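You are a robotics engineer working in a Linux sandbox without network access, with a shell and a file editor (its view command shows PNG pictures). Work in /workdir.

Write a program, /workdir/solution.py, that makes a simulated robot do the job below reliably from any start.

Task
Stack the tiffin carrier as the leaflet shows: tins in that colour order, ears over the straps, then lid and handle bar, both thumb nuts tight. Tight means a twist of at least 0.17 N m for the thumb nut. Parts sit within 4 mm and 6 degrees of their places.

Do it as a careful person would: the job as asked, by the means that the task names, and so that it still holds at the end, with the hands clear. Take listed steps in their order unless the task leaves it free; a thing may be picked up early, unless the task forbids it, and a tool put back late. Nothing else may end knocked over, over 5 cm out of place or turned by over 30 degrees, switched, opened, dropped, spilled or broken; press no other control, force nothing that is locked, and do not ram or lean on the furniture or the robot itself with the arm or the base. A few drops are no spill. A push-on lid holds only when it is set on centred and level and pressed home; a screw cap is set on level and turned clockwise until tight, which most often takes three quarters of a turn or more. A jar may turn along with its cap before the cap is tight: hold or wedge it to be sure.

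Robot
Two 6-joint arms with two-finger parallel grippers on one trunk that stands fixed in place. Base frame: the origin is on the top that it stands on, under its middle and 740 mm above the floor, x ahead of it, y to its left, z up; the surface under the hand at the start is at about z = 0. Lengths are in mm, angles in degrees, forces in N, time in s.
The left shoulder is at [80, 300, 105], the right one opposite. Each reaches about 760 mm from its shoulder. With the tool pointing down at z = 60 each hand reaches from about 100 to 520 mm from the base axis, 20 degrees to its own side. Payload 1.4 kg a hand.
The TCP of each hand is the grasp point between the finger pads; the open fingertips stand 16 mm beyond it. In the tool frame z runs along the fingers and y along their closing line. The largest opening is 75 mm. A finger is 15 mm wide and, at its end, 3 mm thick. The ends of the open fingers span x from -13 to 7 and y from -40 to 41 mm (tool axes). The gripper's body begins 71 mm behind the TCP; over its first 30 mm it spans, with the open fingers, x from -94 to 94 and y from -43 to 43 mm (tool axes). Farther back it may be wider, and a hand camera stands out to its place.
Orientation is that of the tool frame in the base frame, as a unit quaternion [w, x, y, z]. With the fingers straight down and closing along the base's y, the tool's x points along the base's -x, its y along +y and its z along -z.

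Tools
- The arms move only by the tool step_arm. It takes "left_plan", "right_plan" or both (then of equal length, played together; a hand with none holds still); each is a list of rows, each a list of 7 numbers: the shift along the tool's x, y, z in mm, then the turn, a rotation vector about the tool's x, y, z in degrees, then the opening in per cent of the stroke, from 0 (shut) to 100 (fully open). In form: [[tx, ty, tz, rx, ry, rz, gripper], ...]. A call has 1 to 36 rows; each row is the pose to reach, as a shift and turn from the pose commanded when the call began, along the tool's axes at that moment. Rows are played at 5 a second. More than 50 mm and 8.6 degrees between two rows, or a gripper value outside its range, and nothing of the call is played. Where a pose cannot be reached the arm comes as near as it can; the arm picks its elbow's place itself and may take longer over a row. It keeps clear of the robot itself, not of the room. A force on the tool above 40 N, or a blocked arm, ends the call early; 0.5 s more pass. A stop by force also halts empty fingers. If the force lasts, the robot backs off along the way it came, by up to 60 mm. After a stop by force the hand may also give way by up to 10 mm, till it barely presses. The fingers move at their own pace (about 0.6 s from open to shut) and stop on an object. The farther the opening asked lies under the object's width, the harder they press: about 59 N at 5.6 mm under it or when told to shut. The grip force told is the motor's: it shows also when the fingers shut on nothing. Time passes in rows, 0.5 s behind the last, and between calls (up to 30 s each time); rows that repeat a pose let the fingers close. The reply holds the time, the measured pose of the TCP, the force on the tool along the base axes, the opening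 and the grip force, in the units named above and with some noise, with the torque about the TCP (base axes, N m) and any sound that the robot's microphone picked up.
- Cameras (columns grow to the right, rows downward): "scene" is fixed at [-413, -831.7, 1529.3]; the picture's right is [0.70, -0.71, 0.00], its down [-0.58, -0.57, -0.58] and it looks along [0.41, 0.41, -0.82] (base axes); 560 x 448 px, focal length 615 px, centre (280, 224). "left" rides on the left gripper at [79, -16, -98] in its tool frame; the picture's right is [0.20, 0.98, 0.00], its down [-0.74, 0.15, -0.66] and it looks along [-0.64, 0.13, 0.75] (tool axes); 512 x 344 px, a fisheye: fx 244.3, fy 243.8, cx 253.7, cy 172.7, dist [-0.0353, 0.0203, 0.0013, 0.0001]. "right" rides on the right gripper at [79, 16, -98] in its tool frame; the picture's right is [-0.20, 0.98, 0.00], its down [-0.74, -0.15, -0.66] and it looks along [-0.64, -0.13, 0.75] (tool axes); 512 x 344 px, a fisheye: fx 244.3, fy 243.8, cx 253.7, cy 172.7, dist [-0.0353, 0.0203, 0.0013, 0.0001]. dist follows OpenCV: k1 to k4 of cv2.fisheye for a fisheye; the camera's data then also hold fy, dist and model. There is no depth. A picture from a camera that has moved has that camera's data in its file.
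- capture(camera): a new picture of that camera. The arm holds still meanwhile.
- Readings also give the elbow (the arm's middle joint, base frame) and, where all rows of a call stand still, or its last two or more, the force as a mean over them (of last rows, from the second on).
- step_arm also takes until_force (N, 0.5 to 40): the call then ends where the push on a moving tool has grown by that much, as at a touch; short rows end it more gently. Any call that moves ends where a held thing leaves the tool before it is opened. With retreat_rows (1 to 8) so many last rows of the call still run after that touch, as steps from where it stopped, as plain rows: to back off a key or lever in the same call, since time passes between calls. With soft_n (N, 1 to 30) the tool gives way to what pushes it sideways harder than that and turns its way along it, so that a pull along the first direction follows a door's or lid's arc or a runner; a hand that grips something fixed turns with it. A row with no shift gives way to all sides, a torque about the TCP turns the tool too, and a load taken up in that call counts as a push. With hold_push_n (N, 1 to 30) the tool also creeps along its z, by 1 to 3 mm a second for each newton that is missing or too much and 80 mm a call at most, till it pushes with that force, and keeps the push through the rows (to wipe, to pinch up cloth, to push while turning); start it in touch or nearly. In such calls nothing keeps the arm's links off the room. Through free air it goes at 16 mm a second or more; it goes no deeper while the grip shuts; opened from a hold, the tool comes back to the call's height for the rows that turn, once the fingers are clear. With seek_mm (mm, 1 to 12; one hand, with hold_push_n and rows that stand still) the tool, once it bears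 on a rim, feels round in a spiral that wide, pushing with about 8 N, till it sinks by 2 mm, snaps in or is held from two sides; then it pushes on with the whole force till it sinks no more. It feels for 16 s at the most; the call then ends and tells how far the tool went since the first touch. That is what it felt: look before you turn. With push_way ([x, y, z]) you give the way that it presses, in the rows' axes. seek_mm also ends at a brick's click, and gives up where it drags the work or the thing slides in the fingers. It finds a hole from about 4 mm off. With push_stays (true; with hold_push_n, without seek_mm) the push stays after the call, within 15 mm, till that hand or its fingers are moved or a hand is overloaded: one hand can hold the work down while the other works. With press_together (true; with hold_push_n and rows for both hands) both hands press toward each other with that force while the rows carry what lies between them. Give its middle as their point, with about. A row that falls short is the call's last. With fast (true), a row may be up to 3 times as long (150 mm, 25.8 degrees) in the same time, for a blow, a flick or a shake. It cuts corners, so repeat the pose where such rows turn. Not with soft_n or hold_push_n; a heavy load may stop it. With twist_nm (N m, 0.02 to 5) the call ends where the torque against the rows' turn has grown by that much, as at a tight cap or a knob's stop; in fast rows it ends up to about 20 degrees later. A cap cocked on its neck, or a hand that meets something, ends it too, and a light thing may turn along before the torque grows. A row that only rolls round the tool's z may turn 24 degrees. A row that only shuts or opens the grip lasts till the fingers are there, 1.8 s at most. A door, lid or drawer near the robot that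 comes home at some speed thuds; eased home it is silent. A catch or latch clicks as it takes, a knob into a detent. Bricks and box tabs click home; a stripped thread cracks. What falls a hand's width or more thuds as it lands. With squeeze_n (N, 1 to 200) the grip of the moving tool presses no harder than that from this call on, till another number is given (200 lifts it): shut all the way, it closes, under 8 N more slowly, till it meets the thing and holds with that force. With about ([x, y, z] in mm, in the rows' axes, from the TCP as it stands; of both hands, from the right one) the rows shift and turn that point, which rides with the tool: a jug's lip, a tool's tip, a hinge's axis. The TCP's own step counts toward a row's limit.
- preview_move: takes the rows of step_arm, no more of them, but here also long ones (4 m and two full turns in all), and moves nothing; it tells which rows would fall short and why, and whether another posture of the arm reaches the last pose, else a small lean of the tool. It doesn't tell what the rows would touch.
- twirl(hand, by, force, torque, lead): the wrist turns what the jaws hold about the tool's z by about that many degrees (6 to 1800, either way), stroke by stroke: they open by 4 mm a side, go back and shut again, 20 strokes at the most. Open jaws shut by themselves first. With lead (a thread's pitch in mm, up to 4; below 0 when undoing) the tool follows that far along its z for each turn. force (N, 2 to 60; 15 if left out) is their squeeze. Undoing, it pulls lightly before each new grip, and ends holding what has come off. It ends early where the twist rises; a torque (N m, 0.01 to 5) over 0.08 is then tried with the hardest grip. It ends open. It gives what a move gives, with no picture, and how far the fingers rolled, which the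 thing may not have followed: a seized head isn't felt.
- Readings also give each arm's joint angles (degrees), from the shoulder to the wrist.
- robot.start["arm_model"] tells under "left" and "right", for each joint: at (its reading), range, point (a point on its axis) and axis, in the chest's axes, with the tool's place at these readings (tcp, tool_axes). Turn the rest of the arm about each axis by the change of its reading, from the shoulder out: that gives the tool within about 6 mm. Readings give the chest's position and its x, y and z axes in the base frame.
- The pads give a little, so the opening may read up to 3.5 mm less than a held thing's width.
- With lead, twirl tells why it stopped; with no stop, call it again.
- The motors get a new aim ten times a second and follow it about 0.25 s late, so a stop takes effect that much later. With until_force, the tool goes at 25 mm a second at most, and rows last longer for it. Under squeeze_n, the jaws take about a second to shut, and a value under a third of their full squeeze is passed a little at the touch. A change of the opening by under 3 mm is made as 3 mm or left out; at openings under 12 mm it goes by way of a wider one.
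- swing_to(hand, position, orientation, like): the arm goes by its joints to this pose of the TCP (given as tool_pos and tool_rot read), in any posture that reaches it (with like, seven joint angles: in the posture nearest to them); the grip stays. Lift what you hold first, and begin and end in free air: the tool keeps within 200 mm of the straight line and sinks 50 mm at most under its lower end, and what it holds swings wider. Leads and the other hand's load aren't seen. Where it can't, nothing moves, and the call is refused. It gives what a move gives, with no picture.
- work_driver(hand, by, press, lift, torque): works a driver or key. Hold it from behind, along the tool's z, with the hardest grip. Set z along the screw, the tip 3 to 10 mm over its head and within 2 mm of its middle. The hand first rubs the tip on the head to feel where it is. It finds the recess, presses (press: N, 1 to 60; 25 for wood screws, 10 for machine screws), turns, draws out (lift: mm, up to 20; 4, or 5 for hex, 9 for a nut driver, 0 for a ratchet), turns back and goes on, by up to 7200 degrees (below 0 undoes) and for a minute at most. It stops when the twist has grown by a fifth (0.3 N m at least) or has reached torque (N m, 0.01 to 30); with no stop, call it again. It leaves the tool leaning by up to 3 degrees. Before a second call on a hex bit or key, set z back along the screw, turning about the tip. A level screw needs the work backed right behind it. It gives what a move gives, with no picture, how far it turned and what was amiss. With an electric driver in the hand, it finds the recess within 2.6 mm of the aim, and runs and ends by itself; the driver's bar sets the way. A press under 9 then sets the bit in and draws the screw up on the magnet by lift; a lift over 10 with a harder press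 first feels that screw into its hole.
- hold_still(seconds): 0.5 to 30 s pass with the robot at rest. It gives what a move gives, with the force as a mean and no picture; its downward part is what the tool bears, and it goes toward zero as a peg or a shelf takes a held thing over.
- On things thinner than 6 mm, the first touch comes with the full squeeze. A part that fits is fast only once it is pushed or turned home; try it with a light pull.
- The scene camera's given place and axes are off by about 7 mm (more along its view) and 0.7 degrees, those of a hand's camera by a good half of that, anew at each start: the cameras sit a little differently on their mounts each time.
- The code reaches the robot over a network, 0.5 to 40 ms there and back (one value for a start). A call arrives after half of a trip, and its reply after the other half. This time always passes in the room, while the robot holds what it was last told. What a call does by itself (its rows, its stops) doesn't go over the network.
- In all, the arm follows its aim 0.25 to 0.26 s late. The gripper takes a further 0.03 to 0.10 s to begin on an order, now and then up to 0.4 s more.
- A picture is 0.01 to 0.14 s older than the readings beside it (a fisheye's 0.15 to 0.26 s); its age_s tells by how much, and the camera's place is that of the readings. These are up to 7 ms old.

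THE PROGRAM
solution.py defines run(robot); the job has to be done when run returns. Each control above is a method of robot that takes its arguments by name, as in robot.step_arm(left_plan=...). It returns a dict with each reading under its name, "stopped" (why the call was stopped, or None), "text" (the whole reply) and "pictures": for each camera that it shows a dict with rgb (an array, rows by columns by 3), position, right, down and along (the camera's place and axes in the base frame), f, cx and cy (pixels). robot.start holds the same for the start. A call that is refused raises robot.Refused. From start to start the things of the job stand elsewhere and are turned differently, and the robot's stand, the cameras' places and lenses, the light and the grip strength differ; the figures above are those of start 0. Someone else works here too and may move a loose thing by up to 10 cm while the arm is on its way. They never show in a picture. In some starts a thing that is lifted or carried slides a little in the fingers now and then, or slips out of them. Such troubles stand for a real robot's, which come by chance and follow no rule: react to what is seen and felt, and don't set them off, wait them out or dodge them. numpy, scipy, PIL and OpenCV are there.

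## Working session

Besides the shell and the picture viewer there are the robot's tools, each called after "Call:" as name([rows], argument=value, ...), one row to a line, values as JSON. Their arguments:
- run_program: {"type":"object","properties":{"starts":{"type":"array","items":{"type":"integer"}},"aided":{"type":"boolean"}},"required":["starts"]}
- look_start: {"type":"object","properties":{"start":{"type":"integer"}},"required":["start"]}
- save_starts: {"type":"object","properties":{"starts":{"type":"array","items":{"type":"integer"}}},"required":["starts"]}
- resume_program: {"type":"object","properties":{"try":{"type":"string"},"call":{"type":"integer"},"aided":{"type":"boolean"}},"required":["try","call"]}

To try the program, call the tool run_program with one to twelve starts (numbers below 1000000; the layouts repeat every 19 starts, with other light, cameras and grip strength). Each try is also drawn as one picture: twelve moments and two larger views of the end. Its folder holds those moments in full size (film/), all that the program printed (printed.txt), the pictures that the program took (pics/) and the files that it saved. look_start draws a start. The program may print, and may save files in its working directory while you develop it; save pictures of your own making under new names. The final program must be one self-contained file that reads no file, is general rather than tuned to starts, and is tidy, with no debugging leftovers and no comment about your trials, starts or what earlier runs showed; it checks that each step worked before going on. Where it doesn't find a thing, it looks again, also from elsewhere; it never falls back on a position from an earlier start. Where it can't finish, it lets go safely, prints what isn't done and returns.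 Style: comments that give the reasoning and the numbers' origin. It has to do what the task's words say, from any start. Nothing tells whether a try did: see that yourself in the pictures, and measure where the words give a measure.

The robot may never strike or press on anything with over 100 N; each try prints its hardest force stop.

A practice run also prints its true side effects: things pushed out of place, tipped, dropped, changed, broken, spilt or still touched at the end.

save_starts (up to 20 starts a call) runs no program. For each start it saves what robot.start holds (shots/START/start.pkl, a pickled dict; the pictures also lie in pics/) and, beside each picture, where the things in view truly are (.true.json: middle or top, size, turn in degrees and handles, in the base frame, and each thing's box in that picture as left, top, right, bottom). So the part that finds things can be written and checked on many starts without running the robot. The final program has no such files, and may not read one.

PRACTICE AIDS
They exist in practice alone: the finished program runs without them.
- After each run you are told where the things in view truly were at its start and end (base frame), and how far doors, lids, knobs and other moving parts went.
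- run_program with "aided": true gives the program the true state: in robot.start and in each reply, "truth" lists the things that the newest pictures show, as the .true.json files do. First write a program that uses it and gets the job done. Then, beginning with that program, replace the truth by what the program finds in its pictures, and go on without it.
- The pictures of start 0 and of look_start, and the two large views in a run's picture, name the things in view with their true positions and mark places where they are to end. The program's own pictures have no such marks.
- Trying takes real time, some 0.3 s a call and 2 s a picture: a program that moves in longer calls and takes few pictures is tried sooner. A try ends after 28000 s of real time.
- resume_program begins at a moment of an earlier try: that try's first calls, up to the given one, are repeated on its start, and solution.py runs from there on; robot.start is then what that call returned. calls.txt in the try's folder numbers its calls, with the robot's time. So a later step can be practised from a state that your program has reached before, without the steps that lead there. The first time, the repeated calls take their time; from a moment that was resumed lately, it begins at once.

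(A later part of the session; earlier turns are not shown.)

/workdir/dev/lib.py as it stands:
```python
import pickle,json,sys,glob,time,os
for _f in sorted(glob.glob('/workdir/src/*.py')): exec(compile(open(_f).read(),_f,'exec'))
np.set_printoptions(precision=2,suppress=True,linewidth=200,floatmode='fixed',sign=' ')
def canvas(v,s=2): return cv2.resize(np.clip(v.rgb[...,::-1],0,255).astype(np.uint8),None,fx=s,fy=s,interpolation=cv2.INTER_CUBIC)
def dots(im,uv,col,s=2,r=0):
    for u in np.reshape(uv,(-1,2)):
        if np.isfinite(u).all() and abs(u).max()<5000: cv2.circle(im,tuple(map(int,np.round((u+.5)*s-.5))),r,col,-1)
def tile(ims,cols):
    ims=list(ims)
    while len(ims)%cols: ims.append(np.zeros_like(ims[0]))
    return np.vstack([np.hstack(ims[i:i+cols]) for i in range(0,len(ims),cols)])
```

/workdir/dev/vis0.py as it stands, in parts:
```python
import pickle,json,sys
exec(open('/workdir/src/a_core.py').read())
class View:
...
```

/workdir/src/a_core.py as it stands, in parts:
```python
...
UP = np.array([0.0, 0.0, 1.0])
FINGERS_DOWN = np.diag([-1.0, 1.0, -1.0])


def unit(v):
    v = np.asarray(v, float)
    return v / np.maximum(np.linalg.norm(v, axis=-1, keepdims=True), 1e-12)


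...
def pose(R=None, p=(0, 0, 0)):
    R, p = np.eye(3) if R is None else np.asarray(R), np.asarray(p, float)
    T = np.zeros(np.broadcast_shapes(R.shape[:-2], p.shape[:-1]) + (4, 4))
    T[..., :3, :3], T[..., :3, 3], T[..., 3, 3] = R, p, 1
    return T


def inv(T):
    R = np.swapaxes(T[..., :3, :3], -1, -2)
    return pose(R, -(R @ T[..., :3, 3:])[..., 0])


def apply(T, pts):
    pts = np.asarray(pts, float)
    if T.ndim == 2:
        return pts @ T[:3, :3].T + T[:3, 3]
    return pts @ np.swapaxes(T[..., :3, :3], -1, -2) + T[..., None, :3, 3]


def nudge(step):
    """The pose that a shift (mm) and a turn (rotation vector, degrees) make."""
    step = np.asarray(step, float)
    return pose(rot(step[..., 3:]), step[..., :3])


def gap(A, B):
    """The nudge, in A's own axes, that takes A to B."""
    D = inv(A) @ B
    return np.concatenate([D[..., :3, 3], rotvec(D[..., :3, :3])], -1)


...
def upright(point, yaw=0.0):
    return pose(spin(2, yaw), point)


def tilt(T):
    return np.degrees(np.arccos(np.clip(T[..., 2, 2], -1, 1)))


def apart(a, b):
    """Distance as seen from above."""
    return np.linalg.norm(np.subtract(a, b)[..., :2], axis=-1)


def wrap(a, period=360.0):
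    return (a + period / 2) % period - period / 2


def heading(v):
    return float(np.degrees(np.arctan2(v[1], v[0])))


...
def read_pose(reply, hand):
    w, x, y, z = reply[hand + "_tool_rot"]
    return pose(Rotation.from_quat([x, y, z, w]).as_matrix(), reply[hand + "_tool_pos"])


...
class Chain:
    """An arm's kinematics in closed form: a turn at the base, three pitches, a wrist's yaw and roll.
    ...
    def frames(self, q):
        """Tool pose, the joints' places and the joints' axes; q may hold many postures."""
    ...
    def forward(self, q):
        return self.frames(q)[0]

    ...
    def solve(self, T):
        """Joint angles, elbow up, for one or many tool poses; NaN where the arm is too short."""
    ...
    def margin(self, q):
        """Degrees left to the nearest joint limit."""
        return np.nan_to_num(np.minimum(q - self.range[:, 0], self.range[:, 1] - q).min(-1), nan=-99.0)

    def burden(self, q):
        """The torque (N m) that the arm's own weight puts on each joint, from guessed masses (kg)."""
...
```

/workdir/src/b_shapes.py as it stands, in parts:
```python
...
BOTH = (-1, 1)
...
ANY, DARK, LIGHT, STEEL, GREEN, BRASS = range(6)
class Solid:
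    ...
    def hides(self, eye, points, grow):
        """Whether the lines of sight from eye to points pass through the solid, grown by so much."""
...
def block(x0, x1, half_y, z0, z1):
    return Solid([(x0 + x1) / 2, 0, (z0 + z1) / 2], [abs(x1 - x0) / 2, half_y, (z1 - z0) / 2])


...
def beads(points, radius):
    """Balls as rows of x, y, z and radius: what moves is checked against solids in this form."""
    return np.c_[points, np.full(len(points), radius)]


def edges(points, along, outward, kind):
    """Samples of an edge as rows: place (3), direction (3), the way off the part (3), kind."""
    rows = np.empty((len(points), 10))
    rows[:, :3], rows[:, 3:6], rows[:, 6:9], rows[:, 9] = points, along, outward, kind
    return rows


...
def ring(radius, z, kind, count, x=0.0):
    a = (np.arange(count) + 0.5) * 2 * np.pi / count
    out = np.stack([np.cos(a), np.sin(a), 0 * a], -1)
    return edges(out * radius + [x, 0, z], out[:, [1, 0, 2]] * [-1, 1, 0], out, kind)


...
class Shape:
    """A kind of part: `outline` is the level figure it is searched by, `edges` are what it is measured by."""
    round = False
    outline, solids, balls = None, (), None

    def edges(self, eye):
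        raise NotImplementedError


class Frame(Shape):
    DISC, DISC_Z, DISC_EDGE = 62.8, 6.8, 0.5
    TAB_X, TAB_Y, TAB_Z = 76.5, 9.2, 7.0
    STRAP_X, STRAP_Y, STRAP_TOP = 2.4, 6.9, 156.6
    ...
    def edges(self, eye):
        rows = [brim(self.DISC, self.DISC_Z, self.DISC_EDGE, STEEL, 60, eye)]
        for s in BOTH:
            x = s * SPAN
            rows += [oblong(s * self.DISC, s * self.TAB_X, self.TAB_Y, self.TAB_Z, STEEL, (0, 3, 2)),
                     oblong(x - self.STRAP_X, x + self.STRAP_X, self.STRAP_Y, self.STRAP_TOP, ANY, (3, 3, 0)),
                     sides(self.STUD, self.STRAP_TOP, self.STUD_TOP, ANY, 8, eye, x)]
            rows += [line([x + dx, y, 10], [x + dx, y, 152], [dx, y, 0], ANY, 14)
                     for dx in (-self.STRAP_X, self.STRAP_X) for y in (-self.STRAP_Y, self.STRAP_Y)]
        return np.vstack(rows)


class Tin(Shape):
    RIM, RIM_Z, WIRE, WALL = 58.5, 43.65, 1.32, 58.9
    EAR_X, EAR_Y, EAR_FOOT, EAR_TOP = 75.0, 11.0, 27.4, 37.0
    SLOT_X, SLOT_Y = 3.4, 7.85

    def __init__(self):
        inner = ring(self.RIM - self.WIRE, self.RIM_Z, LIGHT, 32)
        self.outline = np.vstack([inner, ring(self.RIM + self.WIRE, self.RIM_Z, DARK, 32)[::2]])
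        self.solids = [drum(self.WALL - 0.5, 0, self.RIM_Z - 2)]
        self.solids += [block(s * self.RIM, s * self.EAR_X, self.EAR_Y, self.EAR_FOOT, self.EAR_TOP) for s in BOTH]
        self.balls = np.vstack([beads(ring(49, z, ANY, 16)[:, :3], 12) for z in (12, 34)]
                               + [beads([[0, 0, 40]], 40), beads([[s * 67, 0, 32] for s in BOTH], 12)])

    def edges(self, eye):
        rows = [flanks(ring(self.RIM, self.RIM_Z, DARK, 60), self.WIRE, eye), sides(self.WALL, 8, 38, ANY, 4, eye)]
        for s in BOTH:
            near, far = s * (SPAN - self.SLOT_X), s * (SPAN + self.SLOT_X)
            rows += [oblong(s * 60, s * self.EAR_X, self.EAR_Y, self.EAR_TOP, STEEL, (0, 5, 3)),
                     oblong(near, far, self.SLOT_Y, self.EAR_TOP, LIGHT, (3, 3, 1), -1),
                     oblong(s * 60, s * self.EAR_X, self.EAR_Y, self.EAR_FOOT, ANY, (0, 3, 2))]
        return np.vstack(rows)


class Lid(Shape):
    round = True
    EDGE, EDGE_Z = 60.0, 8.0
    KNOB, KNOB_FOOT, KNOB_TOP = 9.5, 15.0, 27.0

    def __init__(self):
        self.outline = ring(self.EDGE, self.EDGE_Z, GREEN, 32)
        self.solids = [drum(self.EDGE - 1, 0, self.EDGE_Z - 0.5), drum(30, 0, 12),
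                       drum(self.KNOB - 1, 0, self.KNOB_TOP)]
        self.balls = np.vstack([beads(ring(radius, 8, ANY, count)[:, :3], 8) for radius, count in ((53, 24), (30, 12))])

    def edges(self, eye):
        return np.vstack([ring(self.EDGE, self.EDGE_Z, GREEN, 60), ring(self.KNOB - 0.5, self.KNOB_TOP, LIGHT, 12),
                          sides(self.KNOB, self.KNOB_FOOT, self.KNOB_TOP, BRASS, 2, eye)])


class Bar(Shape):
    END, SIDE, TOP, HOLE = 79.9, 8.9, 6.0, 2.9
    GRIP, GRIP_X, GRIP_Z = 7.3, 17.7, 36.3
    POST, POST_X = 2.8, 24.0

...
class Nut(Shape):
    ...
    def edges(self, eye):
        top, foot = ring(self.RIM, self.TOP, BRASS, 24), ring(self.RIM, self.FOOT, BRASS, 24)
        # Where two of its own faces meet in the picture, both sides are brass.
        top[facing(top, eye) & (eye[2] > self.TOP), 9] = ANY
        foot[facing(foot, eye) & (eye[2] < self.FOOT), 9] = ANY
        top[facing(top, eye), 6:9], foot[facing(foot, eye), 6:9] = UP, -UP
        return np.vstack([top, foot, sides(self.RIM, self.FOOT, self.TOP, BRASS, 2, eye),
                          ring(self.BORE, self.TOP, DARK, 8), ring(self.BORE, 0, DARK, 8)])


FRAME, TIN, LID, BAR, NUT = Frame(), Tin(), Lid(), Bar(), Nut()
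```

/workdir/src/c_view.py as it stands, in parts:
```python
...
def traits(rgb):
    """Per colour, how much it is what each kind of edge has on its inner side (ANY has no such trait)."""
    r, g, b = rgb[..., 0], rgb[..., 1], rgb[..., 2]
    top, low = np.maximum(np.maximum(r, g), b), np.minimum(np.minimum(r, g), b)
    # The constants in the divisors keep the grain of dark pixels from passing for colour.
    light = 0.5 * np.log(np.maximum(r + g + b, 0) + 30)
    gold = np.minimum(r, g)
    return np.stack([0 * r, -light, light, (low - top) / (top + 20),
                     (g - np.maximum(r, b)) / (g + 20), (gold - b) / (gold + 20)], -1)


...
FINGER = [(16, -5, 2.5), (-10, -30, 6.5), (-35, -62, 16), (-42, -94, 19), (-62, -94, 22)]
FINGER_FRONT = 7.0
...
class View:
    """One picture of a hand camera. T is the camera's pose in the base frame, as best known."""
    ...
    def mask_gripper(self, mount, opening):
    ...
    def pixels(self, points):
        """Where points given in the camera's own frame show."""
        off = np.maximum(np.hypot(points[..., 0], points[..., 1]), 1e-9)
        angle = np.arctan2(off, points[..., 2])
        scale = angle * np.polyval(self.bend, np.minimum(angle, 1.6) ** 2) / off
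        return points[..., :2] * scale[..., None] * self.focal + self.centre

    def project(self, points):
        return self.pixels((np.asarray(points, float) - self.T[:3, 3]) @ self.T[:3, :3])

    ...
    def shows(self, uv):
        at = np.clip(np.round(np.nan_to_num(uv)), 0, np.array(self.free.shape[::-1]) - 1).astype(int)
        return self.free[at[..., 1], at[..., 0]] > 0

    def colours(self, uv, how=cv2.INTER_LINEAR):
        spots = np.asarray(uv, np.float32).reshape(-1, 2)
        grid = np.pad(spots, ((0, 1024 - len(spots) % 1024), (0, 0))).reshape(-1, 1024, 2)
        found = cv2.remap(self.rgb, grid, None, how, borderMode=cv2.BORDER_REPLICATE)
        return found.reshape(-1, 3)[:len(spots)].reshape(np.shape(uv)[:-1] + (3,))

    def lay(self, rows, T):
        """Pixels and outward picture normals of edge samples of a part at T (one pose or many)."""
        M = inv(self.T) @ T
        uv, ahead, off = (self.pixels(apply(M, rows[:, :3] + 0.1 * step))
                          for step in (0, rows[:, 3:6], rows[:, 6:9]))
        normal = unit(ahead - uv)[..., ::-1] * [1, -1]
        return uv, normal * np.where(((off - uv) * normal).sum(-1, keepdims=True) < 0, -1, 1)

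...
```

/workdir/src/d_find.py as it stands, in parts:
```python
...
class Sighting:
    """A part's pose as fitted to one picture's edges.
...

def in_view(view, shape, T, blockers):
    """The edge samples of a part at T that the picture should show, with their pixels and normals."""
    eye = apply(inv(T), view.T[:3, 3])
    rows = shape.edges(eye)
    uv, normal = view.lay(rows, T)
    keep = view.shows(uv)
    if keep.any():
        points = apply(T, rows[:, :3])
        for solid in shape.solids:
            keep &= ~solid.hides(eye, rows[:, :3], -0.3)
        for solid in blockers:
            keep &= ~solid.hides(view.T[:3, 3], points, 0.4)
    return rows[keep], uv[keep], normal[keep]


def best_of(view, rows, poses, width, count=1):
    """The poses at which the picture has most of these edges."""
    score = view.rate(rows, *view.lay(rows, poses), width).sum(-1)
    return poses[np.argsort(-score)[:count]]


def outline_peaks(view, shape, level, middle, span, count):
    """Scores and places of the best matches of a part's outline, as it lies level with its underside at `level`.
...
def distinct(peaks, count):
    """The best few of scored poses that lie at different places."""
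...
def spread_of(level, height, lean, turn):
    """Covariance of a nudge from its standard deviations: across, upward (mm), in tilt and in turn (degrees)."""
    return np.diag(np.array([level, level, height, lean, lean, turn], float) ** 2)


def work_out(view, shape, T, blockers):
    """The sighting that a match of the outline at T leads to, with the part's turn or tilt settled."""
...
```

View /workdir/dev/a.png

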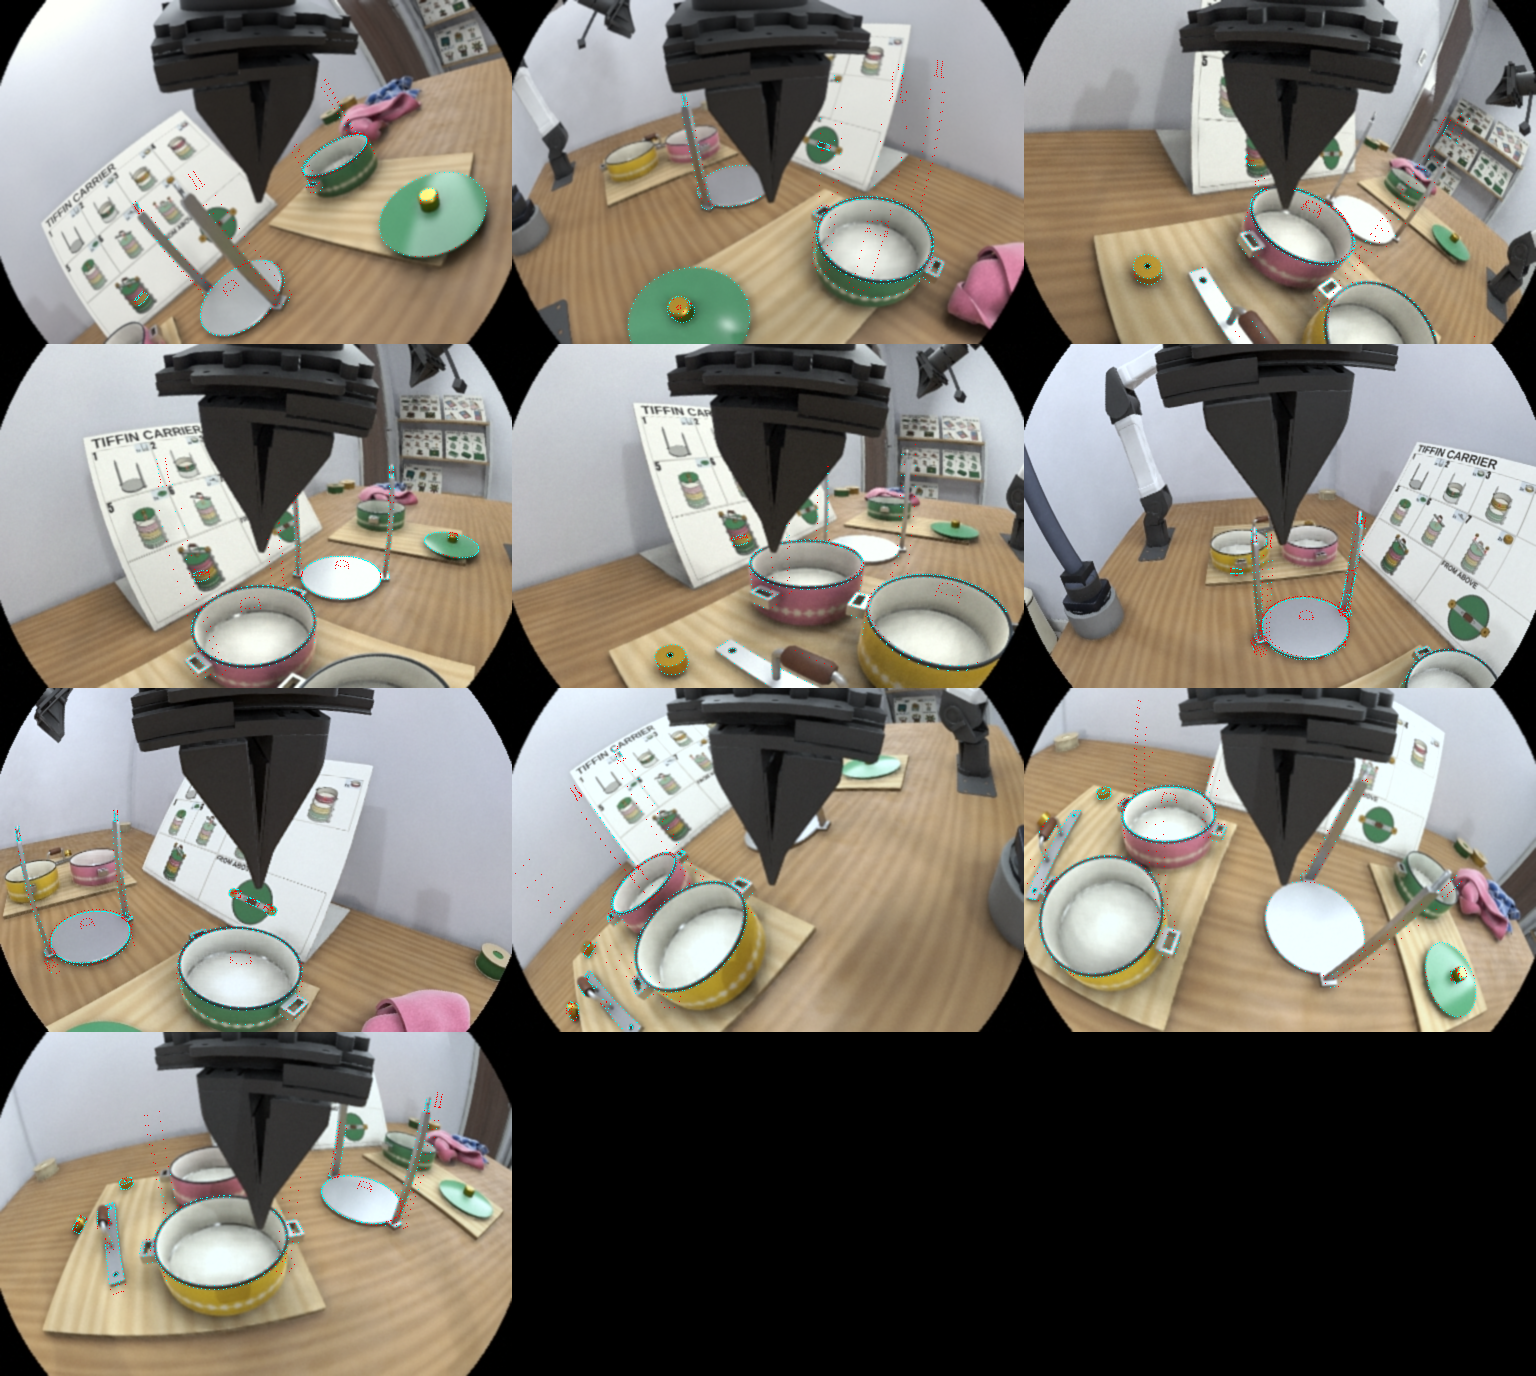

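```bash
cd /workdir && python3 - <<'E'
import re
s=open('src/c_view.py').read()
s=s.replace("(g - np.maximum(r, b)) / (g + 20)","np.maximum(g - np.maximum(r, b), 0) / (g + 20)")
s=s.replace('''    def lay(self, rows, T):''','''    def patch(self, T, rows):
        """The colours at those of a part's points that the picture shows."""
        uv = self.project(apply(T, rows[:, :3]))
        return self.colours(uv)[self.shows(uv)]

    def lay(self, rows, T):''')
open('src/c_view.py','w').write(s)
s=open('src/b_shapes.py').read()
s=s.replace('''    def edges(self, eye):
        raise NotImplementedError
''','''    def edges(self, eye):
        raise NotImplementedError

    def likely(self, view, sighting):
        """Whether a match of the edges also has the part's colours: much else here is round, too."""
        return True
''')
s=s.replace('''        return np.vstack(rows)


class Tin''','''        return np.vstack(rows)

    def likely(self, view, sighting):
        straps = sighting.found[sighting.rows[:, 2] > 10]
        grey = most(traits(view.patch(sighting.T, ring(50, self.DISC_Z, ANY, 24)))[:, STEEL] > -0.2)
        return grey and len(straps) > 30 and straps.mean() > 0.4


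class Tin''')
s=s.replace('''BRASS, 2, eye)])


class Bar''','''BRASS, 2, eye)])

    def likely(self, view, sighting):
        return most(traits(view.patch(sighting.T, ring(45, 11, ANY, 24)))[:, GREEN] > 0.06)


class Bar''')
s=s.replace('''        return np.vstack(rows)


class Nut''','''        return np.vstack(rows)

    def likely(self, view, sighting):
        # Its long sides alone would also fit when it is slid along itself.
        return most(sighting.found[np.abs(sighting.rows[:, 6]) > 0.8])


class Nut''')
s=s.replace('''DARK, 8)])


FRAME''','''DARK, 8)])

    def likely(self, view, sighting):
        return most(traits(view.patch(sighting.T, ring(7, 9, ANY, 16)))[:, BRASS] > 0.5)


FRAME''')
open('src/b_shapes.py','w').write(s)
s=open('src/a_core.py').read()
s=s.replace('''def wrap(a, period=360.0):''','''def most(verdicts):
    return len(verdicts) >= 6 and np.mean(verdicts) > 0.6


def wrap(a, period=360.0):''')
open('src/a_core.py','w').write(s)
E
cat > src/e_arm.py <<'E'


# ---------------------------------------------------------------- arms

OPEN = 75.0


class Setback(Exception):
    """A step did not work out; the message says how."""


class Body:
    """Something whose pose T, in the frame of its parent (None: the table's), is being estimated."""

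    def __init__(self, parent, T):
        self.parent, self.T, self.at = parent, T, None

    def place(self):
        return self.T if self.parent is None else self.parent.place() @ self.T

    def middle(self):
        return self.place()[:3, 3]

    def twists(self):
        """How each of its unknowns moves it: shifts of the table's origin over turns, one column each."""
        return carry(self.place())

    def correct(self, step):
        self.T = self.T @ nudge(step)


def carry(T):
    """The matrix that restates a small nudge of T as a shift and turn in the frame that T is given in."""
    R = T[:3, :3]
    return np.block([[R, np.radians(np.cross(T[:3, 3], R.T).T)], [np.zeros((3, 3)), R]])


@lru_cache(maxsize=None)
def hand_balls(opening, camera_side):
    """The fingers, the gripper's body, the wrist and the camera on its stalk, in the tool frame."""
    z, back, thick = np.array(FINGER[::-1], float).T
    balls = []
    for at in (14.8, 10, 4, -4, -14, -26, -38, -52):
        radius, rear = np.interp(at, z, thick) / 2, np.interp(at, z, back)
        across = np.linspace(rear + radius, FINGER_FRONT - radius, 4 if at > 0 else 5)
        balls.append(beads([[x, s * (opening / 2 + radius), at] for x in across for s in BOTH], radius))
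    return np.vstack(balls + [beads([[x, y, -82] for x in (-76, -44, -11) for y in (-28, 0, 28)], 22),
                              beads([[-44, 0, -120], [-44, 0, -155]], 31),
                              beads([[x, camera_side * 16, -108] for x in range(15, 75, 12)], 7),
                              beads([[88, camera_side * 16, -108]], 19)])


class Arm(Body):
    """One arm: its motors, and what is known of how its true pose differs from the readings.

    Its unknowns are each joint's offset, its bend under weight, and its play at present. Its parent is its
    stand, and its camera a body on it. All three are worked out from what the camera sees.
    """
    # Standard deviations: the offsets (degrees) follow from the 2 to 6 degrees that the tool may be off, the
    # bend (degrees per N m) and the play (degrees) are those of light geared joints.
    OFFSET = np.array([0.6, 0.6, 0.6, 3.0, 2.0, 4.0])
    BEND = np.array([0.0, 0.04, 0.07, 0.3, 0.5, 0.5])
    PLAY = np.array([0.11, 0.04, 0.05, 0.07, 0.09, 0.07])

    def __init__(self, robot, hand):
        self.robot, self.hand, self.chain = robot, hand, Chain(robot.start, hand)
        super().__init__(Body(None, pose(None, self.chain.base)), None)
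        self.offset, self.bend, self.play = np.zeros(6), self.BEND.copy(), np.zeros(6)
        self.sent, self.in_step = read_pose(robot.start, hand), False
        self.q = self.chain.solve(self.sent)
        self.travelled, self.opening, self.width, self.rested = np.zeros(6), OPEN, OPEN, True
        self.friction, self.lessons, self.sag = np.ones(6), np.zeros(6), np.zeros(6)
        self.held, self.reply = None, robot.start
        self.lens = View(robot.start["pictures"][hand])
        self.camera = Body(self, inv(self.sent) @ self.lens.T)
        # The gripper is a neutral dark grey, so its colour in the picture is the camera's cast.
        whole = self.lens.free.copy()
        self.lens.mask_gripper(self.camera.T, OPEN)
        greys = self.lens.rgb[cv2.erode(whole - self.lens.free, np.ones((31, 31), np.uint8)) > 0] + 1
        self.gain = 1 / np.median(greys / greys.mean(1, keepdims=True), axis=0)

    # ---- where it truly is

    def bent(self, q):
        return q + self.offset + self.play + self.bend * self.chain.burden(q)

    def stand(self):
        return self.parent.T @ pose(None, -self.chain.base)

    def place(self, q=None):
        return self.stand() @ self.chain.forward(self.bent(self.q if q is None else q))

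    def posture(self, T):
        """The motors' angles at which the tool truly is at T (one pose or many)."""
        q = self.chain.solve(inv(self.stand()) @ T)
        return 2 * q - self.bent(q - self.offset) - self.offset

    def twists(self):
        _, points, axes = self.chain.frames(self.bent(self.q))
        turns = carry(self.stand()) @ np.c_[np.radians(np.cross(points, axes)), axes].T
        return np.hstack([turns, turns * self.chain.burden(self.q), turns])

    def correct(self, step):
        self.offset, self.bend, self.play = np.array([self.offset, self.bend, self.play]) + step.reshape(3, 6)

    def balls(self, q, opening):
        """Centres and radii of balls that fill the hand and, in the last LINK_BALLS, the links."""
        T, points, axes = self.chain.frames(self.bent(q))
        foot, shoulder, elbow, pitch, wrist, _ = np.moveaxis(points, -2, 0)
        links = [wrist + 55 * axes[..., 4, :], wrist, *np.linspace(pitch, elbow, 6),
                 *np.linspace(elbow, shoulder, 6)[1:], foot + 30 * UP]
        hand = hand_balls(round(opening), int(np.sign(self.camera.T[1, 3])))
        centres = np.concatenate([apply(T, hand[:, :3]), np.stack(links, -2)], -2)
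        return apply(self.stand(), centres), np.r_[hand[:, 3], 36, 40, [45] * 11, 65]

    LINK_BALLS = 14

    # ---- talking to the robot

    def note(self, reply):
        self.reply, self.width = reply, reply[self.hand + "_gripper_width"]
        q = self.chain.solve(read_pose(reply, self.hand))
        self.travelled += np.abs(q - self.q)
        self.q = q

    def picture(self):
        # A fisheye's picture is up to 0.26 s old, and the arm is 0.26 s late.
        self.note(self.robot.hold_still(seconds=0.5))
        view = View(self.robot.capture(camera=self.hand)["pictures"][self.hand], self.gain)
        view.mask_gripper(self.camera.T, self.width)
        return view

    def regain_step(self):
        """Rows count from the pose last commanded, which isn't told after a stop: command one anew."""
        self.sent = self.chain.forward(self.q + self.sag)
        x, y, z, w = Rotation.from_matrix(self.sent[:3, :3]).as_quat()
        self.note(self.robot.swing_to(hand=self.hand, position=self.sent[:3, 3].tolist(), orientation=[w, x, y, z],
                                      like=self.reply[self.hand + "_joint angles"]))
        self.in_step = not self.reply["stopped"]

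    def send(self, aims, opening=None, **options):
        """Play motor angles as rows, splitting any step that is too long for one. True if all were played."""
        self.opening = self.opening if opening is None else opening
        last, rows = self.chain.solve(self.sent), []
        for aim in aims:
            step = gap(*self.chain.forward(np.array([last, aim])))
            pieces = 1 + int(max(np.linalg.norm(step[:3]) / 47, np.linalg.norm(step[3:]) / 8.2))
            rows += list(np.linspace(last, aim, pieces + 1)[1:])
            last = aim
        for poses in np.array_split(self.chain.forward(np.array(rows)), 1 + (len(rows) - 1) // 36):
            plan = np.c_[gap(self.sent, poses), np.full(len(poses), 100 * self.opening / OPEN)].round(5)
            self.note(self.robot.step_arm(**{self.hand + "_plan": plan.tolist()}, **options))
            self.sent = poses[-1]
            if self.reply["stopped"] or any("out of reach" in key for key in self.reply):
                self.sent, self.in_step = read_pose(self.reply, self.hand), False
                return False
        return True

    def grip(self, opening, **options):
        self.opening = opening
        self.note(self.robot.step_arm(**{self.hand + "_plan": [[0] * 6 + [100 * opening / OPEN]] * 2}, **options))

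    # ---- moving against friction

    def band(self, q):
        """How far (degrees) each joint stays behind its aim: friction, which grows with the load on it."""
        usual = np.array([0.3, 0.2, 0.4, 0.3, 0.5, 0.45]) + [0, 0.08, 0.05, 0.5, 0, 0] * np.abs(self.chain.burden(q))
        return usual * self.friction

    def follow(self, postures, free=True, **options):
        """Go through these postures, each joint aimed ahead by its friction; in free air, learn from the miss."""
        way, ways = np.zeros(6), []
        for step in np.diff(postures, axis=0, prepend=[self.q]):
            way = np.clip(way + step / 0.15, -1, 1)
            ways.append(way)
        before = self.q
        done = self.send(postures + self.sag + self.band(postures) * ways, **options)
        if done and free:
            short = (postures[-1] - self.q) * (np.abs(way) == 1)
            if self.held:
                self.sag += 0.2 * short
            else:
                moved = np.abs(self.q - before) > 1
                self.lessons += moved
                self.friction *= 1 + moved * short * way / self.band(self.q) / np.minimum(self.lessons + 3, 25)
        return done

    def line(self, goal, stride=8.0, start=None):
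        """Postures that take the tool straight to a pose, so many mm a row."""
        start = self.place() if start is None else start
        step = gap(start, goal)
        count = 1 + int(max(np.linalg.norm(step[:3]) / stride, np.linalg.norm(step[3:]) / 4))
        postures = self.posture(start @ nudge(np.linspace(0, step, count + 1)[1:]))
        if self.chain.margin(postures).min() < 1:
            raise Setback("a straight move lies beyond the arm's reach")
        return postures

    def glide(self, goal, stride=8.0, **options):
        return self.follow(self.line(goal, stride), **options)

    def settle(self, goal, tolerance):
        """Every call lands about 1 mm off, anew each time: call again until the readings say it is there."""
        for _ in range(12):
            miss = gap(self.place(), goal)
            if np.linalg.norm(miss[:3]) < tolerance and np.linalg.norm(miss[3:]) < 1.0:
                break
            self.follow(self.line(goal), free=False)
E
cat > src/f_world.py <<'E'


# ---------------------------------------------------------------- what is where

class Part(Body):
    """A part of the job. It lies on the table, is held (parent: an arm) or is stacked (parent: the frame)."""

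    def __init__(self, name, shape):
        super().__init__(None, None)
        self.name, self.shape, self.tints = name, shape, []


class World:
    """One Kalman filter over the poses of all parts and the errors of both arms and cameras.

    The readings are degrees off, but the same parts seen from several postures show by how much.
    """

    def __init__(self, robot):
        self.arms = [Arm(robot, "right"), Arm(robot, "left")]
        self.frame, self.lid, self.bar = Part("frame", FRAME), Part("lid", LID), Part("handle bar", BAR)
        self.tins = [Part("tin", TIN) for _ in range(3)]
        self.nuts = [Part("thumb nut", NUT) for _ in range(2)]
        self.parts = [*self.tins, self.lid, self.frame, self.bar, *self.nuts]
        doubts = {part: np.zeros(6) for part in self.parts}
        for arm in self.arms:
            doubts[arm.parent] = [6, 6, 6, 1, 1, 0.5]
            doubts[arm] = np.r_[Arm.OFFSET, 0.7 * Arm.BEND, Arm.PLAY]
            doubts[arm.camera] = [2.5, 2.5, 3.5, 0.3, 0.3, 0.3]
        self.bodies, first = list(doubts), 0
        for body, doubt in doubts.items():
            body.at, first = slice(first, first + len(doubt)), first + len(doubt)
        self.spread = np.diag(np.concatenate(list(doubts.values())) ** 2)

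    def known(self):
        return [part for part in self.parts if part.T is not None]

    def solids(self, without=()):
        return [solid.moved(part.place()) for part in self.known() if part not in without for solid in part.shape.solids]

    # ---- the filter

    def assume(self, part, parent, T, spread):
        """Start anew on a part: it is about at T (in the table's frame), and moves with this parent."""
        part.parent, part.T = parent, T if parent is None else inv(parent.place()) @ T
        self.spread[part.at], self.spread[:, part.at] = 0, 0
        self.loosen(part, spread)

    def loosen(self, part, spread):
        self.spread[part.at, part.at] += spread

    def shake(self, arm):
        """The joints' play is new after a move: the base joint's after half a degree, the others' later."""
        kept = np.exp(-arm.travelled / [0.5, 10, 10, 10, 3, 3] - 0.1)
        at = np.arange(arm.at.stop - 6, arm.at.stop)
        self.spread[at] *= kept[:, None]
        self.spread[:, at] *= kept
        self.spread[at, at] += (1 - kept ** 2) * Arm.PLAY ** 2
        arm.play, arm.travelled = arm.play * kept, np.zeros(6)

    def relation(self, body, part):
        """How each unknown nudges the part as seen from the body."""
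        slopes = np.zeros((6, len(self.spread)))
        for link, sign in ((part, 1), (body, -1)):
            while link is not None:
                slopes[:, link.at] += sign * link.twists()
                link = link.parent
        return carry(inv(part.place())) @ slopes

    def doubt(self, body, part):
        slopes = self.relation(body, part)
        return slopes @ self.spread @ slopes.T

    def fuse(self, arm, view, part, sighting):
        """Take a sighting into account. False, and nothing changes, if it is too far from what was expected."""
        seen = inv(view.T) @ sighting.T
        # Blur and shading shift neighbouring samples alike, so an outline is worth about 15 independent ones.
        weight = sighting.weight * min(1, 15 / sighting.found.sum())
        total, doubt = np.zeros(len(self.spread)), self.doubt(arm.camera, part)
        # A big correction is only as good as its straight-line estimate: to about a twentieth.
        floor = spread_of(0.08, 0.08, 0.05, 0.05) + 0.002 * doubt
        for turn in range(3):
            slopes = self.relation(arm.camera, part)
            miss = gap(part.place(), arm.camera.place() @ seen) + sighting.pull + slopes @ total
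            trust = np.linalg.solve(np.eye(6) + weight @ (slopes @ self.spread @ slopes.T + floor), weight)
            # Chance passes 35 with six unknowns about once in 200000 times.
            if turn == 0:
                sighting.surprise = miss @ trust @ miss
                if sighting.surprise > 35:
                    return False
            gain = self.spread @ slopes.T @ trust
            step, total = gain @ miss - total, gain @ miss
            for body in self.bodies:
                if step[body.at].any():
                    body.correct(step[body.at])
        self.spread -= gain @ slopes @ self.spread
        self.spread = (self.spread + self.spread.T) / 2
        view.T = arm.camera.place()
        return True

    # ---- looking

    def look(self, arm):
        """Take a picture and bring everything in it up to date. Returns the sightings by part."""
        view, seen, missed = arm.picture(), {}, []
        self.shake(arm)
        view.T = arm.camera.place()
        # What looks biggest tells most about the camera, and so helps to find the rest.
        for part in sorted(self.known(), key=lambda p: (p.shape is NUT, np.linalg.norm(p.middle() - view.T[:3, 3]))):
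            sighting = self.track(arm, view, part)
            if sighting and sighting.share > 0.6:
                self.accept(arm, view, part, sighting, seen)
            elif sighting and part.parent is None:
                missed.append(part)
        for shape in (TIN, LID, FRAME, BAR, NUT):
            wanted = [part for part in self.parts if part.shape is shape and (part.T is None or part in missed)]
            if wanted:
                self.search(arm, view, wanted, seen)
        self.view = view
        return seen

    def track(self, arm, view, part):
        """The best fit of a known part near where it is expected; None if too little of it is in view."""
        T, blockers = part.place(), self.solids([part])
        rows, _, normal = in_view(view, part.shape, T, blockers)
        sure = rows[:, 9] != ANY
        if sure.sum() < 18 or np.linalg.norm(T[:3, 3] - view.T[:3, 3]) > part.shape.sight:
            return None
        doubt = self.doubt(arm.camera, part)
        slopes = view.slopes(rows, T, normal)
        blur = np.sqrt(((slopes @ doubt) * slopes).sum(1).mean())
        loose = 4 * doubt + spread_of(1, 0.5, 0.5, 1)
        best = Sighting(view, part.shape, T, loose, blockers, (8, 6, 4, 3, 2, 2) if blur > 1.5 else (4, 3, 2, 2))
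        if best.share < 0.8 and blur > 1.5:
            tries = T @ nudge(CHANCE.multivariate_normal(np.zeros(6), 2 * doubt, 3000, check_valid="ignore"))
            for guess in best_of(view, rows[sure][::1 + sure.sum() // 80], tries, 1.8, 3):
                other = Sighting(view, part.shape, guess, loose, blockers, (5, 4, 3, 2, 2), T)
                best = max(best, other, key=lambda sighting: sighting.share * min(sighting.count, sure.sum()))
        return best if best.count >= 18 else None

    def accept(self, arm, view, part, sighting, seen):
        """Fuse a sighting; where it doesn't suit the part's last place, the part has moved."""
        way = np.linalg.norm(gap(part.place(), sighting.T)[:3])
        for spread in (0, spread_of(3 + way, 0, 0, 2 + way), spread_of(3, 3, 3 + way, 2)):
            self.loosen(part, spread)
            if self.fuse(arm, view, part, sighting):
                seen[part] = sighting
                sighting.moved = np.any(spread)
                if part.shape is TIN and part.parent is None:
                    part.tints += list(wall_colours(view, part.place(), self.solids([part])))
                return

    def search(self, arm, view, wanted, seen):
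        """Search the whole picture for parts of one shape that are unknown or not where they were."""
        shape, eye = wanted[0].shape, view.T[:3, 3]
        middle = eye + 170 * unit(view.T[:3, 2] * [1, 1, 0])
        # Until the arm's errors are known, the table may seem to lie 25 mm higher or lower.
        rough = self.spread[arm.at, arm.at].diagonal().max() > 1
        if rough and shape is NUT:
            return
        peaks = [peak for level in ((-20, 5, 30) if rough else (5,))
                 for peak in outline_peaks(view, shape, level, middle, 260, 8)]
        for score, T in distinct(peaks, 8):
            others = [part for part in self.known() if part not in wanted]
            blockers = self.solids(wanted)
            if score < 0.25 or np.linalg.norm(T[:3, 3] - eye) > shape.sight or any(
                    solid.hides(eye, T[:3, 3] + shape.outline[0, 2] * UP, 6) for solid in blockers[:0]):
                continue
            if any(part.shape is shape and apart(part.middle(), T[:3, 3]) < shape.room for part in others):
                continue
            sighting = work_out(view, shape, T, blockers)
            if sighting.count < shape.plenty or sighting.share < 0.75 or not shape.likely(view, sighting):
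                continue
            part = min(wanted, key=lambda p: 130 if p.T is None else apart(p.middle(), sighting.T[:3, 3]))
            if part.T is not None and apart(part.middle(), sighting.T[:3, 3]) > 130:
                continue
            self.adopt(arm, view, part, sighting, seen)
            wanted = [other for other in wanted if other is not part]
            if not wanted:
                return

    def adopt(self, arm, view, part, sighting, seen):
        """Take a sighting from a search as this part."""
        if part.T is not None and part.shape is not NUT:
            # It may be where it was, and the camera elsewhere than thought. Of its like turns, take the nearest.
            turn = heading((inv(sighting.T) @ part.place())[:3, 0])
            turn = turn if part.shape.round else 180.0 * round(turn / 180)
            sighting.turn(turn)
            if self.fuse(arm, view, part, sighting):
                seen[part] = sighting
                sighting.moved = False
                return
        x, y, _ = sighting.T[:3, 3]
        if part.shape is NUT:
            self.assume(part, None, sighting.T, spread_of(6, 6, 30, 0.1))
        elif part.shape is FRAME:
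            # The frame stands on the table, and so says where height zero and the upright are.
            self.assume(part, None, upright([x, y, 0], heading(sighting.T[:3, 0])), spread_of(60, 0.2, 0.05, 20))
        else:
            # The rest lies on the table or on a board, 8 mm higher.
            self.assume(part, None, upright([x, y, 7], heading(sighting.T[:3, 0])), spread_of(60, 3, 0.1, 20))
        part.tints = []
        self.accept(arm, view, part, sighting, seen)
E
python3 - <<'E'
s=open('/workdir/src/d_find.py').read()
s=s.replace('''

def in_view(''','''
    def turn(self, degrees):
        """Restate it for the part turned about its own axis by an angle that doesn't change its look."""
        self.T = self.T @ upright(0 * UP, degrees)
        back = carry(upright(0 * UP, -degrees))
        self.weight, self.pull = back @ self.weight @ back.T, back @ self.pull
        self.rows[:, :3] = self.rows[:, :3] @ back[:3, :3].T


def in_view(''')
s+='''

def wall_colours(view, T, blockers):
    """Colours of a tin's outer wall, between its white pattern and its ears, where it faces the camera."""
    eye = apply(inv(T), view.T[:3, 3])
    rows = ring(TIN.WALL, 24, ANY, 40)
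    keep = (unit(eye - rows[:, :3]) * rows[:, 6:9]).sum(1) > 0.3
    for solid in blockers:
        keep &= ~solid.hides(view.T[:3, 3], apply(T, rows[:, :3]), 3)
    return view.patch(T, rows[keep])
'''
open('/workdir/src/d_find.py','w').write(s)
s=open('/workdir/src/b_shapes.py').read()
s=s.replace('''    round = False
    outline''','''    round = False
    sight = 560.0  # it is measured from up to this far
    room = 90.0    # two of a kind can't stand nearer to each other than this
    plenty = 40    # so many clear edge samples have to be in view for a search to count
    outline''')
s=s.replace('''    round = True
    RIM, FOOT''','''    round, sight, room, plenty = True, 380.0, 15.0, 24
    RIM, FOOT''')
s=s.replace('''class Tin(Shape):
''','''class Tin(Shape):
    plenty = 100
''')
open('/workdir/src/b_shapes.py','w').write(s)
s=open('/workdir/src/a_core.py').read()
s=s.replace('''FINGERS_DOWN = np.diag([-1.0, 1.0, -1.0])
''','''FINGERS_DOWN = np.diag([-1.0, 1.0, -1.0])
CHANCE = np.random.default_rng(0)
''')
open('/workdir/src/a_core.py','w').write(s)
E
cat > dev/t2.py <<'E'
exec(open('dev/lib.py').read())
N={'tiffin tin':TIN,'tiffin carrier frame':FRAME,'tiffin lid':LID,'handle bar':BAR,'thumb nut':NUT}
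class R: pass
for run in sys.argv[1:]:
    L=pickle.load(open(f'runs/{run}/log.pkl','rb')); last=L[0][2]; rb=R(); rb.start=last; W=World(rb); truth={}
    for n,kw,r,c in L:
        if n!='capture': last=r; continue
        for x in r['truth']: truth[x['name'],*x['centre']]=x
        h=kw['camera']; arm=W.arms[h=='left']; rb.hold_still=lambda **k:last; rb.capture=lambda **k:r
        t=time.time(); seen=W.look(arm)
        print(h[0],'%.1fs'%(time.time()-t),arm.play,' '.join('%s %.2f/%d %.0f%s'%(p.name.split()[-1],s.share,s.count,s.surprise,'M'*int(s.moved)) for p,s in seen.items()))
    for a in W.arms: print(gap(pose(None,a.chain.base),a.parent.T),a.offset,a.bend,a.camera.T[:3,3])
    for p in W.known():
        x=min([x for x in truth.values() if N.get(x['name']) is p.shape],key=lambda x:apart(x['centre'],p.middle()))
        print(p.name,p.middle()-[*x['centre'][:2],x['foot_top_z'][0]],'yaw %.1f tilt %.1f'%(wrap(heading(p.T[:3,0])-x['yaw'],180),tilt(p.T)),np.median(p.tints,0) if p.tints else '')
E
export OMP_NUM_THREADS=1 OPENBLAS_NUM_THREADS=1; time python3 dev/t2.py 007_start3
```

```text
r 3.2s [ 0.00 -0.00 -0.00 -0.00  0.00 -0.00] tin 0.88/158 3 lid 0.94/50 0 frame 0.95/65 1 bar 0.79/62 1
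r 0.8s [ 0.01 -0.00 -0.00 -0.00  0.00 -0.00] frame 0.91/70 6 lid 0.92/76 0
r 0.6s [ 0.01  0.00  0.01  0.01  0.00  0.00] frame 0.92/65 3 tin 0.87/158 0 bar 0.78/45 1 tin 0.77/135 0
r 0.5s [ 0.04  0.00  0.00  0.01  0.02  0.01] tin 0.92/110 14 bar 0.96/76 1 tin 0.88/144 0 frame 0.90/63 3
r 0.5s [-0.03 -0.01 -0.00 -0.01  0.03 -0.05] lid 0.88/76 3 frame 0.96/53 2
r 0.6s [-0.02 -0.01 -0.01 -0.00 -0.02  0.03] lid 0.93/30 3 frame 1.00/62 1 tin 0.91/115 7 tin 0.81/155 1 bar 0.80/50 1 tin 0.78/158 1
r 0.2s [ 0.01  0.00  0.01 -0.00 -0.02 -0.00] lid 0.79/76 3 tin 0.81/122 2 frame 0.94/65 2
r 0.2s [ 0.01 -0.03 -0.04 -0.05  0.08 -0.02] frame 0.94/65 4 tin 0.80/158 6 tin 0.67/144 2 bar 0.79/28 1
r 0.3s [-0.06  0.00 -0.01 -0.03 -0.02 -0.04] lid 0.94/33 1 tin 0.82/73 3 frame 0.94/63 1 tin 0.85/158 1 bar 0.90/29 1
r 0.2s [ 0.06 -0.02 -0.04 -0.05 -0.02  0.03] lid 0.91/56 2 tin 0.94/158 3 frame 0.90/49 2 tin 0.68/158 1
r 0.2s [-0.01 -0.00 -0.03 -0.06 -0.05  0.02] lid 0.89/66 1 tin 0.94/158 1 frame 0.93/41 2 tin 0.69/113 2
r 0.2s [-0.03  0.01  0.01 -0.00 -0.06  0.00] tin 0.95/78 1 frame 0.97/64 1 tin 0.80/158 2 tin 0.67/146 1 bar 0.83/24 1
r 0.2s [ 0.03 -0.00 -0.01 -0.01 -0.01  0.02] frame 0.95/44 1 tin 0.79/158 0 tin 0.64/153 1
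r 0.2s [-0.02  0.03  0.03  0.02 -0.02 -0.01] frame 0.94/64 2 tin 0.96/83 1 tin 0.82/114 3
r 0.2s [-0.04  0.04  0.04  0.04 -0.04 -0.01] tin 0.95/158 7 lid 0.83/76 2 frame 1.00/40 1 bar 0.85/72 1 tin 0.83/141 2 tin 0.61/152 2
r 0.2s [ 0.01 -0.00 -0.00  0.06  0.01  0.06] tin 0.91/158 8 bar 0.96/53 3 tin 0.90/121 5 frame 0.94/47 2 lid 0.86/76 4
r 0.3s [ 0.02 -0.00 -0.00  0.02 -0.01  0.02] tin 0.97/158 3 bar 0.97/71 2 tin 0.66/83 5 frame 0.95/42 1 lid 0.96/76 1
r 0.2s [ 0.01  0.03  0.05  0.05  0.05  0.01] tin 0.98/115 5 frame 0.94/65 1 tin 0.88/85 2
r 0.2s [ 0.00  0.01 -0.01 -0.04 -0.00 -0.00] tin 0.94/158 1 bar 1.00/22 1 frame 0.93/67 2 lid 0.73/45 0 tin 0.64/148 1
r 0.2s [ 0.03 -0.00  0.00  0.02 -0.02  0.01] tin 0.90/158 2 bar 0.99/70 1 tin 0.82/141 2 frame 0.91/66 1 lid 0.97/76 2
r 0.3s [-0.02  0.01  0.01 -0.01  0.05 -0.04] lid 0.93/44 1 tin 0.93/158 2 frame 0.97/65 1 tin 0.79/158 1 bar 0.89/71 1 tin 0.73/157 0
r 0.2s [ 0.09  0.01  0.01 -0.05 -0.09  0.02] lid 0.81/67 3 tin 0.91/158 1 frame 0.91/64 4 tin 0.62/158 5
r 0.5s [ 0.06  0.01  0.02 -0.02 -0.04 -0.02] lid 1.00/21 1 tin 0.95/158 1 frame 0.94/66 2 tin 0.71/157 1
r 0.6s [ 0.00 -0.04 -0.05 -0.06  0.05  0.02] tin 0.92/107 7 lid 0.73/41 2 frame 0.86/66 2
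r 0.8s [-0.00  0.01  0.02 -0.01 -0.05  0.01] frame 0.95/64 2 tin 0.73/158 2
r 0.4s [-0.02 -0.01  0.00 -0.00  0.04  0.00] tin 0.95/158 1 frame 1.00/63 1 tin 0.79/135 1 tin 0.74/104 1
[-0.83  1.61  2.34  0.07 -0.31  0.01] [ 0.02 -0.14 -0.33 -3.88  0.37 -4.96] [ 0.00  0.06  0.06  0.12  0.97  0.51] [  83.77   16.89 -105.58]
[ 0.00  0.00  0.00  0.00  0.00  0.00] [ 0.00  0.00  0.00  0.00  0.00  0.00] [ 0.00  0.04  0.07  0.30  0.50  0.50] [ 77.82 -15.94 -98.34]
tin [ 11.18   6.40   0.10] yaw 1.1 tilt 0.0 [ 164.96  138.67   50.05]
tin [12.15  7.47 -0.42] yaw 0.0 tilt 0.0 [ 140.73   93.30   99.22]
tin [ 14.93   7.45   0.14] yaw 0.6 tilt 0.1 [ 64.14  90.10  61.20]
lid [ 14.31   6.05   0.30] yaw 85.2 tilt 0.1 
frame [12.73  6.83 -0.02] yaw 0.7 tilt 0.0 
handle bar [11.16  6.85 -0.56] yaw 0.0 tilt 0.1 
real	0m12.993s
user	0m11.811s
sys	0m0.901s
```

```bash
cd /workdir && cat > dev/t3.py <<'E'
exec(open('dev/lib.py').read())
class R: pass
ims=[]
for run in sys.argv[1:]:
    L=pickle.load(open(f'runs/{run}/log.pkl','rb')); last=L[0][2]; rb=R(); rb.start=last; W=World(rb); M0=W.arms[0].camera.T.copy()
    for n,kw,r,c in L:
        if n!='capture': last=r; continue
        h=kw['camera']; arm=W.arms[h=='left']; rb.hold_still=lambda **k:last; rb.capture=lambda **k:r
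        seen=W.look(arm)
    a=W.arms[0]; print(gap(pose(None,a.chain.base),a.parent.T),a.offset,a.bend,M0[:3,3],a.camera.T[:3,3]-M0[:3,3],gap(M0,a.camera.T)[3:],np.sqrt(W.spread.diagonal()[a.camera.at]))
    for v,op in ((W.view,0),(a.lens,75)):
        im=canvas(v,4)
        for M,col in ((M0,(0,0,255)),(a.camera.T,(0,255,0))):
            for s in BOTH:
                P=[np.linspace([7,s*(op/2+k*2.5),16],[7,s*(op/2+k*6.5),-10],14) for k in (0,1)]+[np.linspace([7,s*op/2,16],[-5,s*op/2,16],7)]
                dots(im,v.pixels(apply(inv(M),np.vstack(P))),col,4,1)
        ims.append(im[4*130:4*220,4*160:4*350][::-1,::-1])
print(a.chain.links)
cv2.imwrite('dev/a.png',tile(ims,2))
E
export OMP_NUM_THREADS=1 OPENBLAS_NUM_THREADS=1; python3 dev/t3.py 007_start3 007_start8 007_start16
```

```text
[-0.83  1.61  2.34  0.07 -0.31  0.01] [ 0.02 -0.14 -0.33 -3.88  0.37 -4.96] [ 0.00  0.06  0.06  0.12  0.97  0.51] [ 78.95  16.19 -97.65] [ 4.82  0.70 -7.93] [ 0.12  0.11  0.14] [ 0.68  0.40  0.40  0.04  0.19  0.22]
[ 1.09 -0.04 -3.32 -0.11 -0.39 -0.02] [-0.04 -0.15 -0.49  2.99 -0.41 -1.36] [ 0.00  0.04  0.08  0.36  0.66  0.52] [ 78.94  15.67 -97.58] [-3.87 -0.61  7.86] [-0.06 -0.00  0.00] [ 0.63  0.39  0.39  0.04  0.19  0.22]
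[-3.58 -0.48 -1.04  0.03 -0.94  0.13] [ 0.17  0.26 -0.47 -1.06 -1.27 -1.98] [ 0.00  0.05  0.07  0.31  1.02  0.50] [ 79.40  15.83 -97.67] [-1.08 -0.70 -4.18] [ 0.14  0.02  0.06] [ 0.66  0.33  0.37  0.04  0.19  0.22]
[[  20.00    0.00  105.00]
 [  -0.00    0.00  264.04]
 [ 245.01    0.00   59.99]
 [  -0.02    0.00  -73.99]
 [   0.00    0.00    0.00]
 [ -44.01   -0.02 -166.33]]
```

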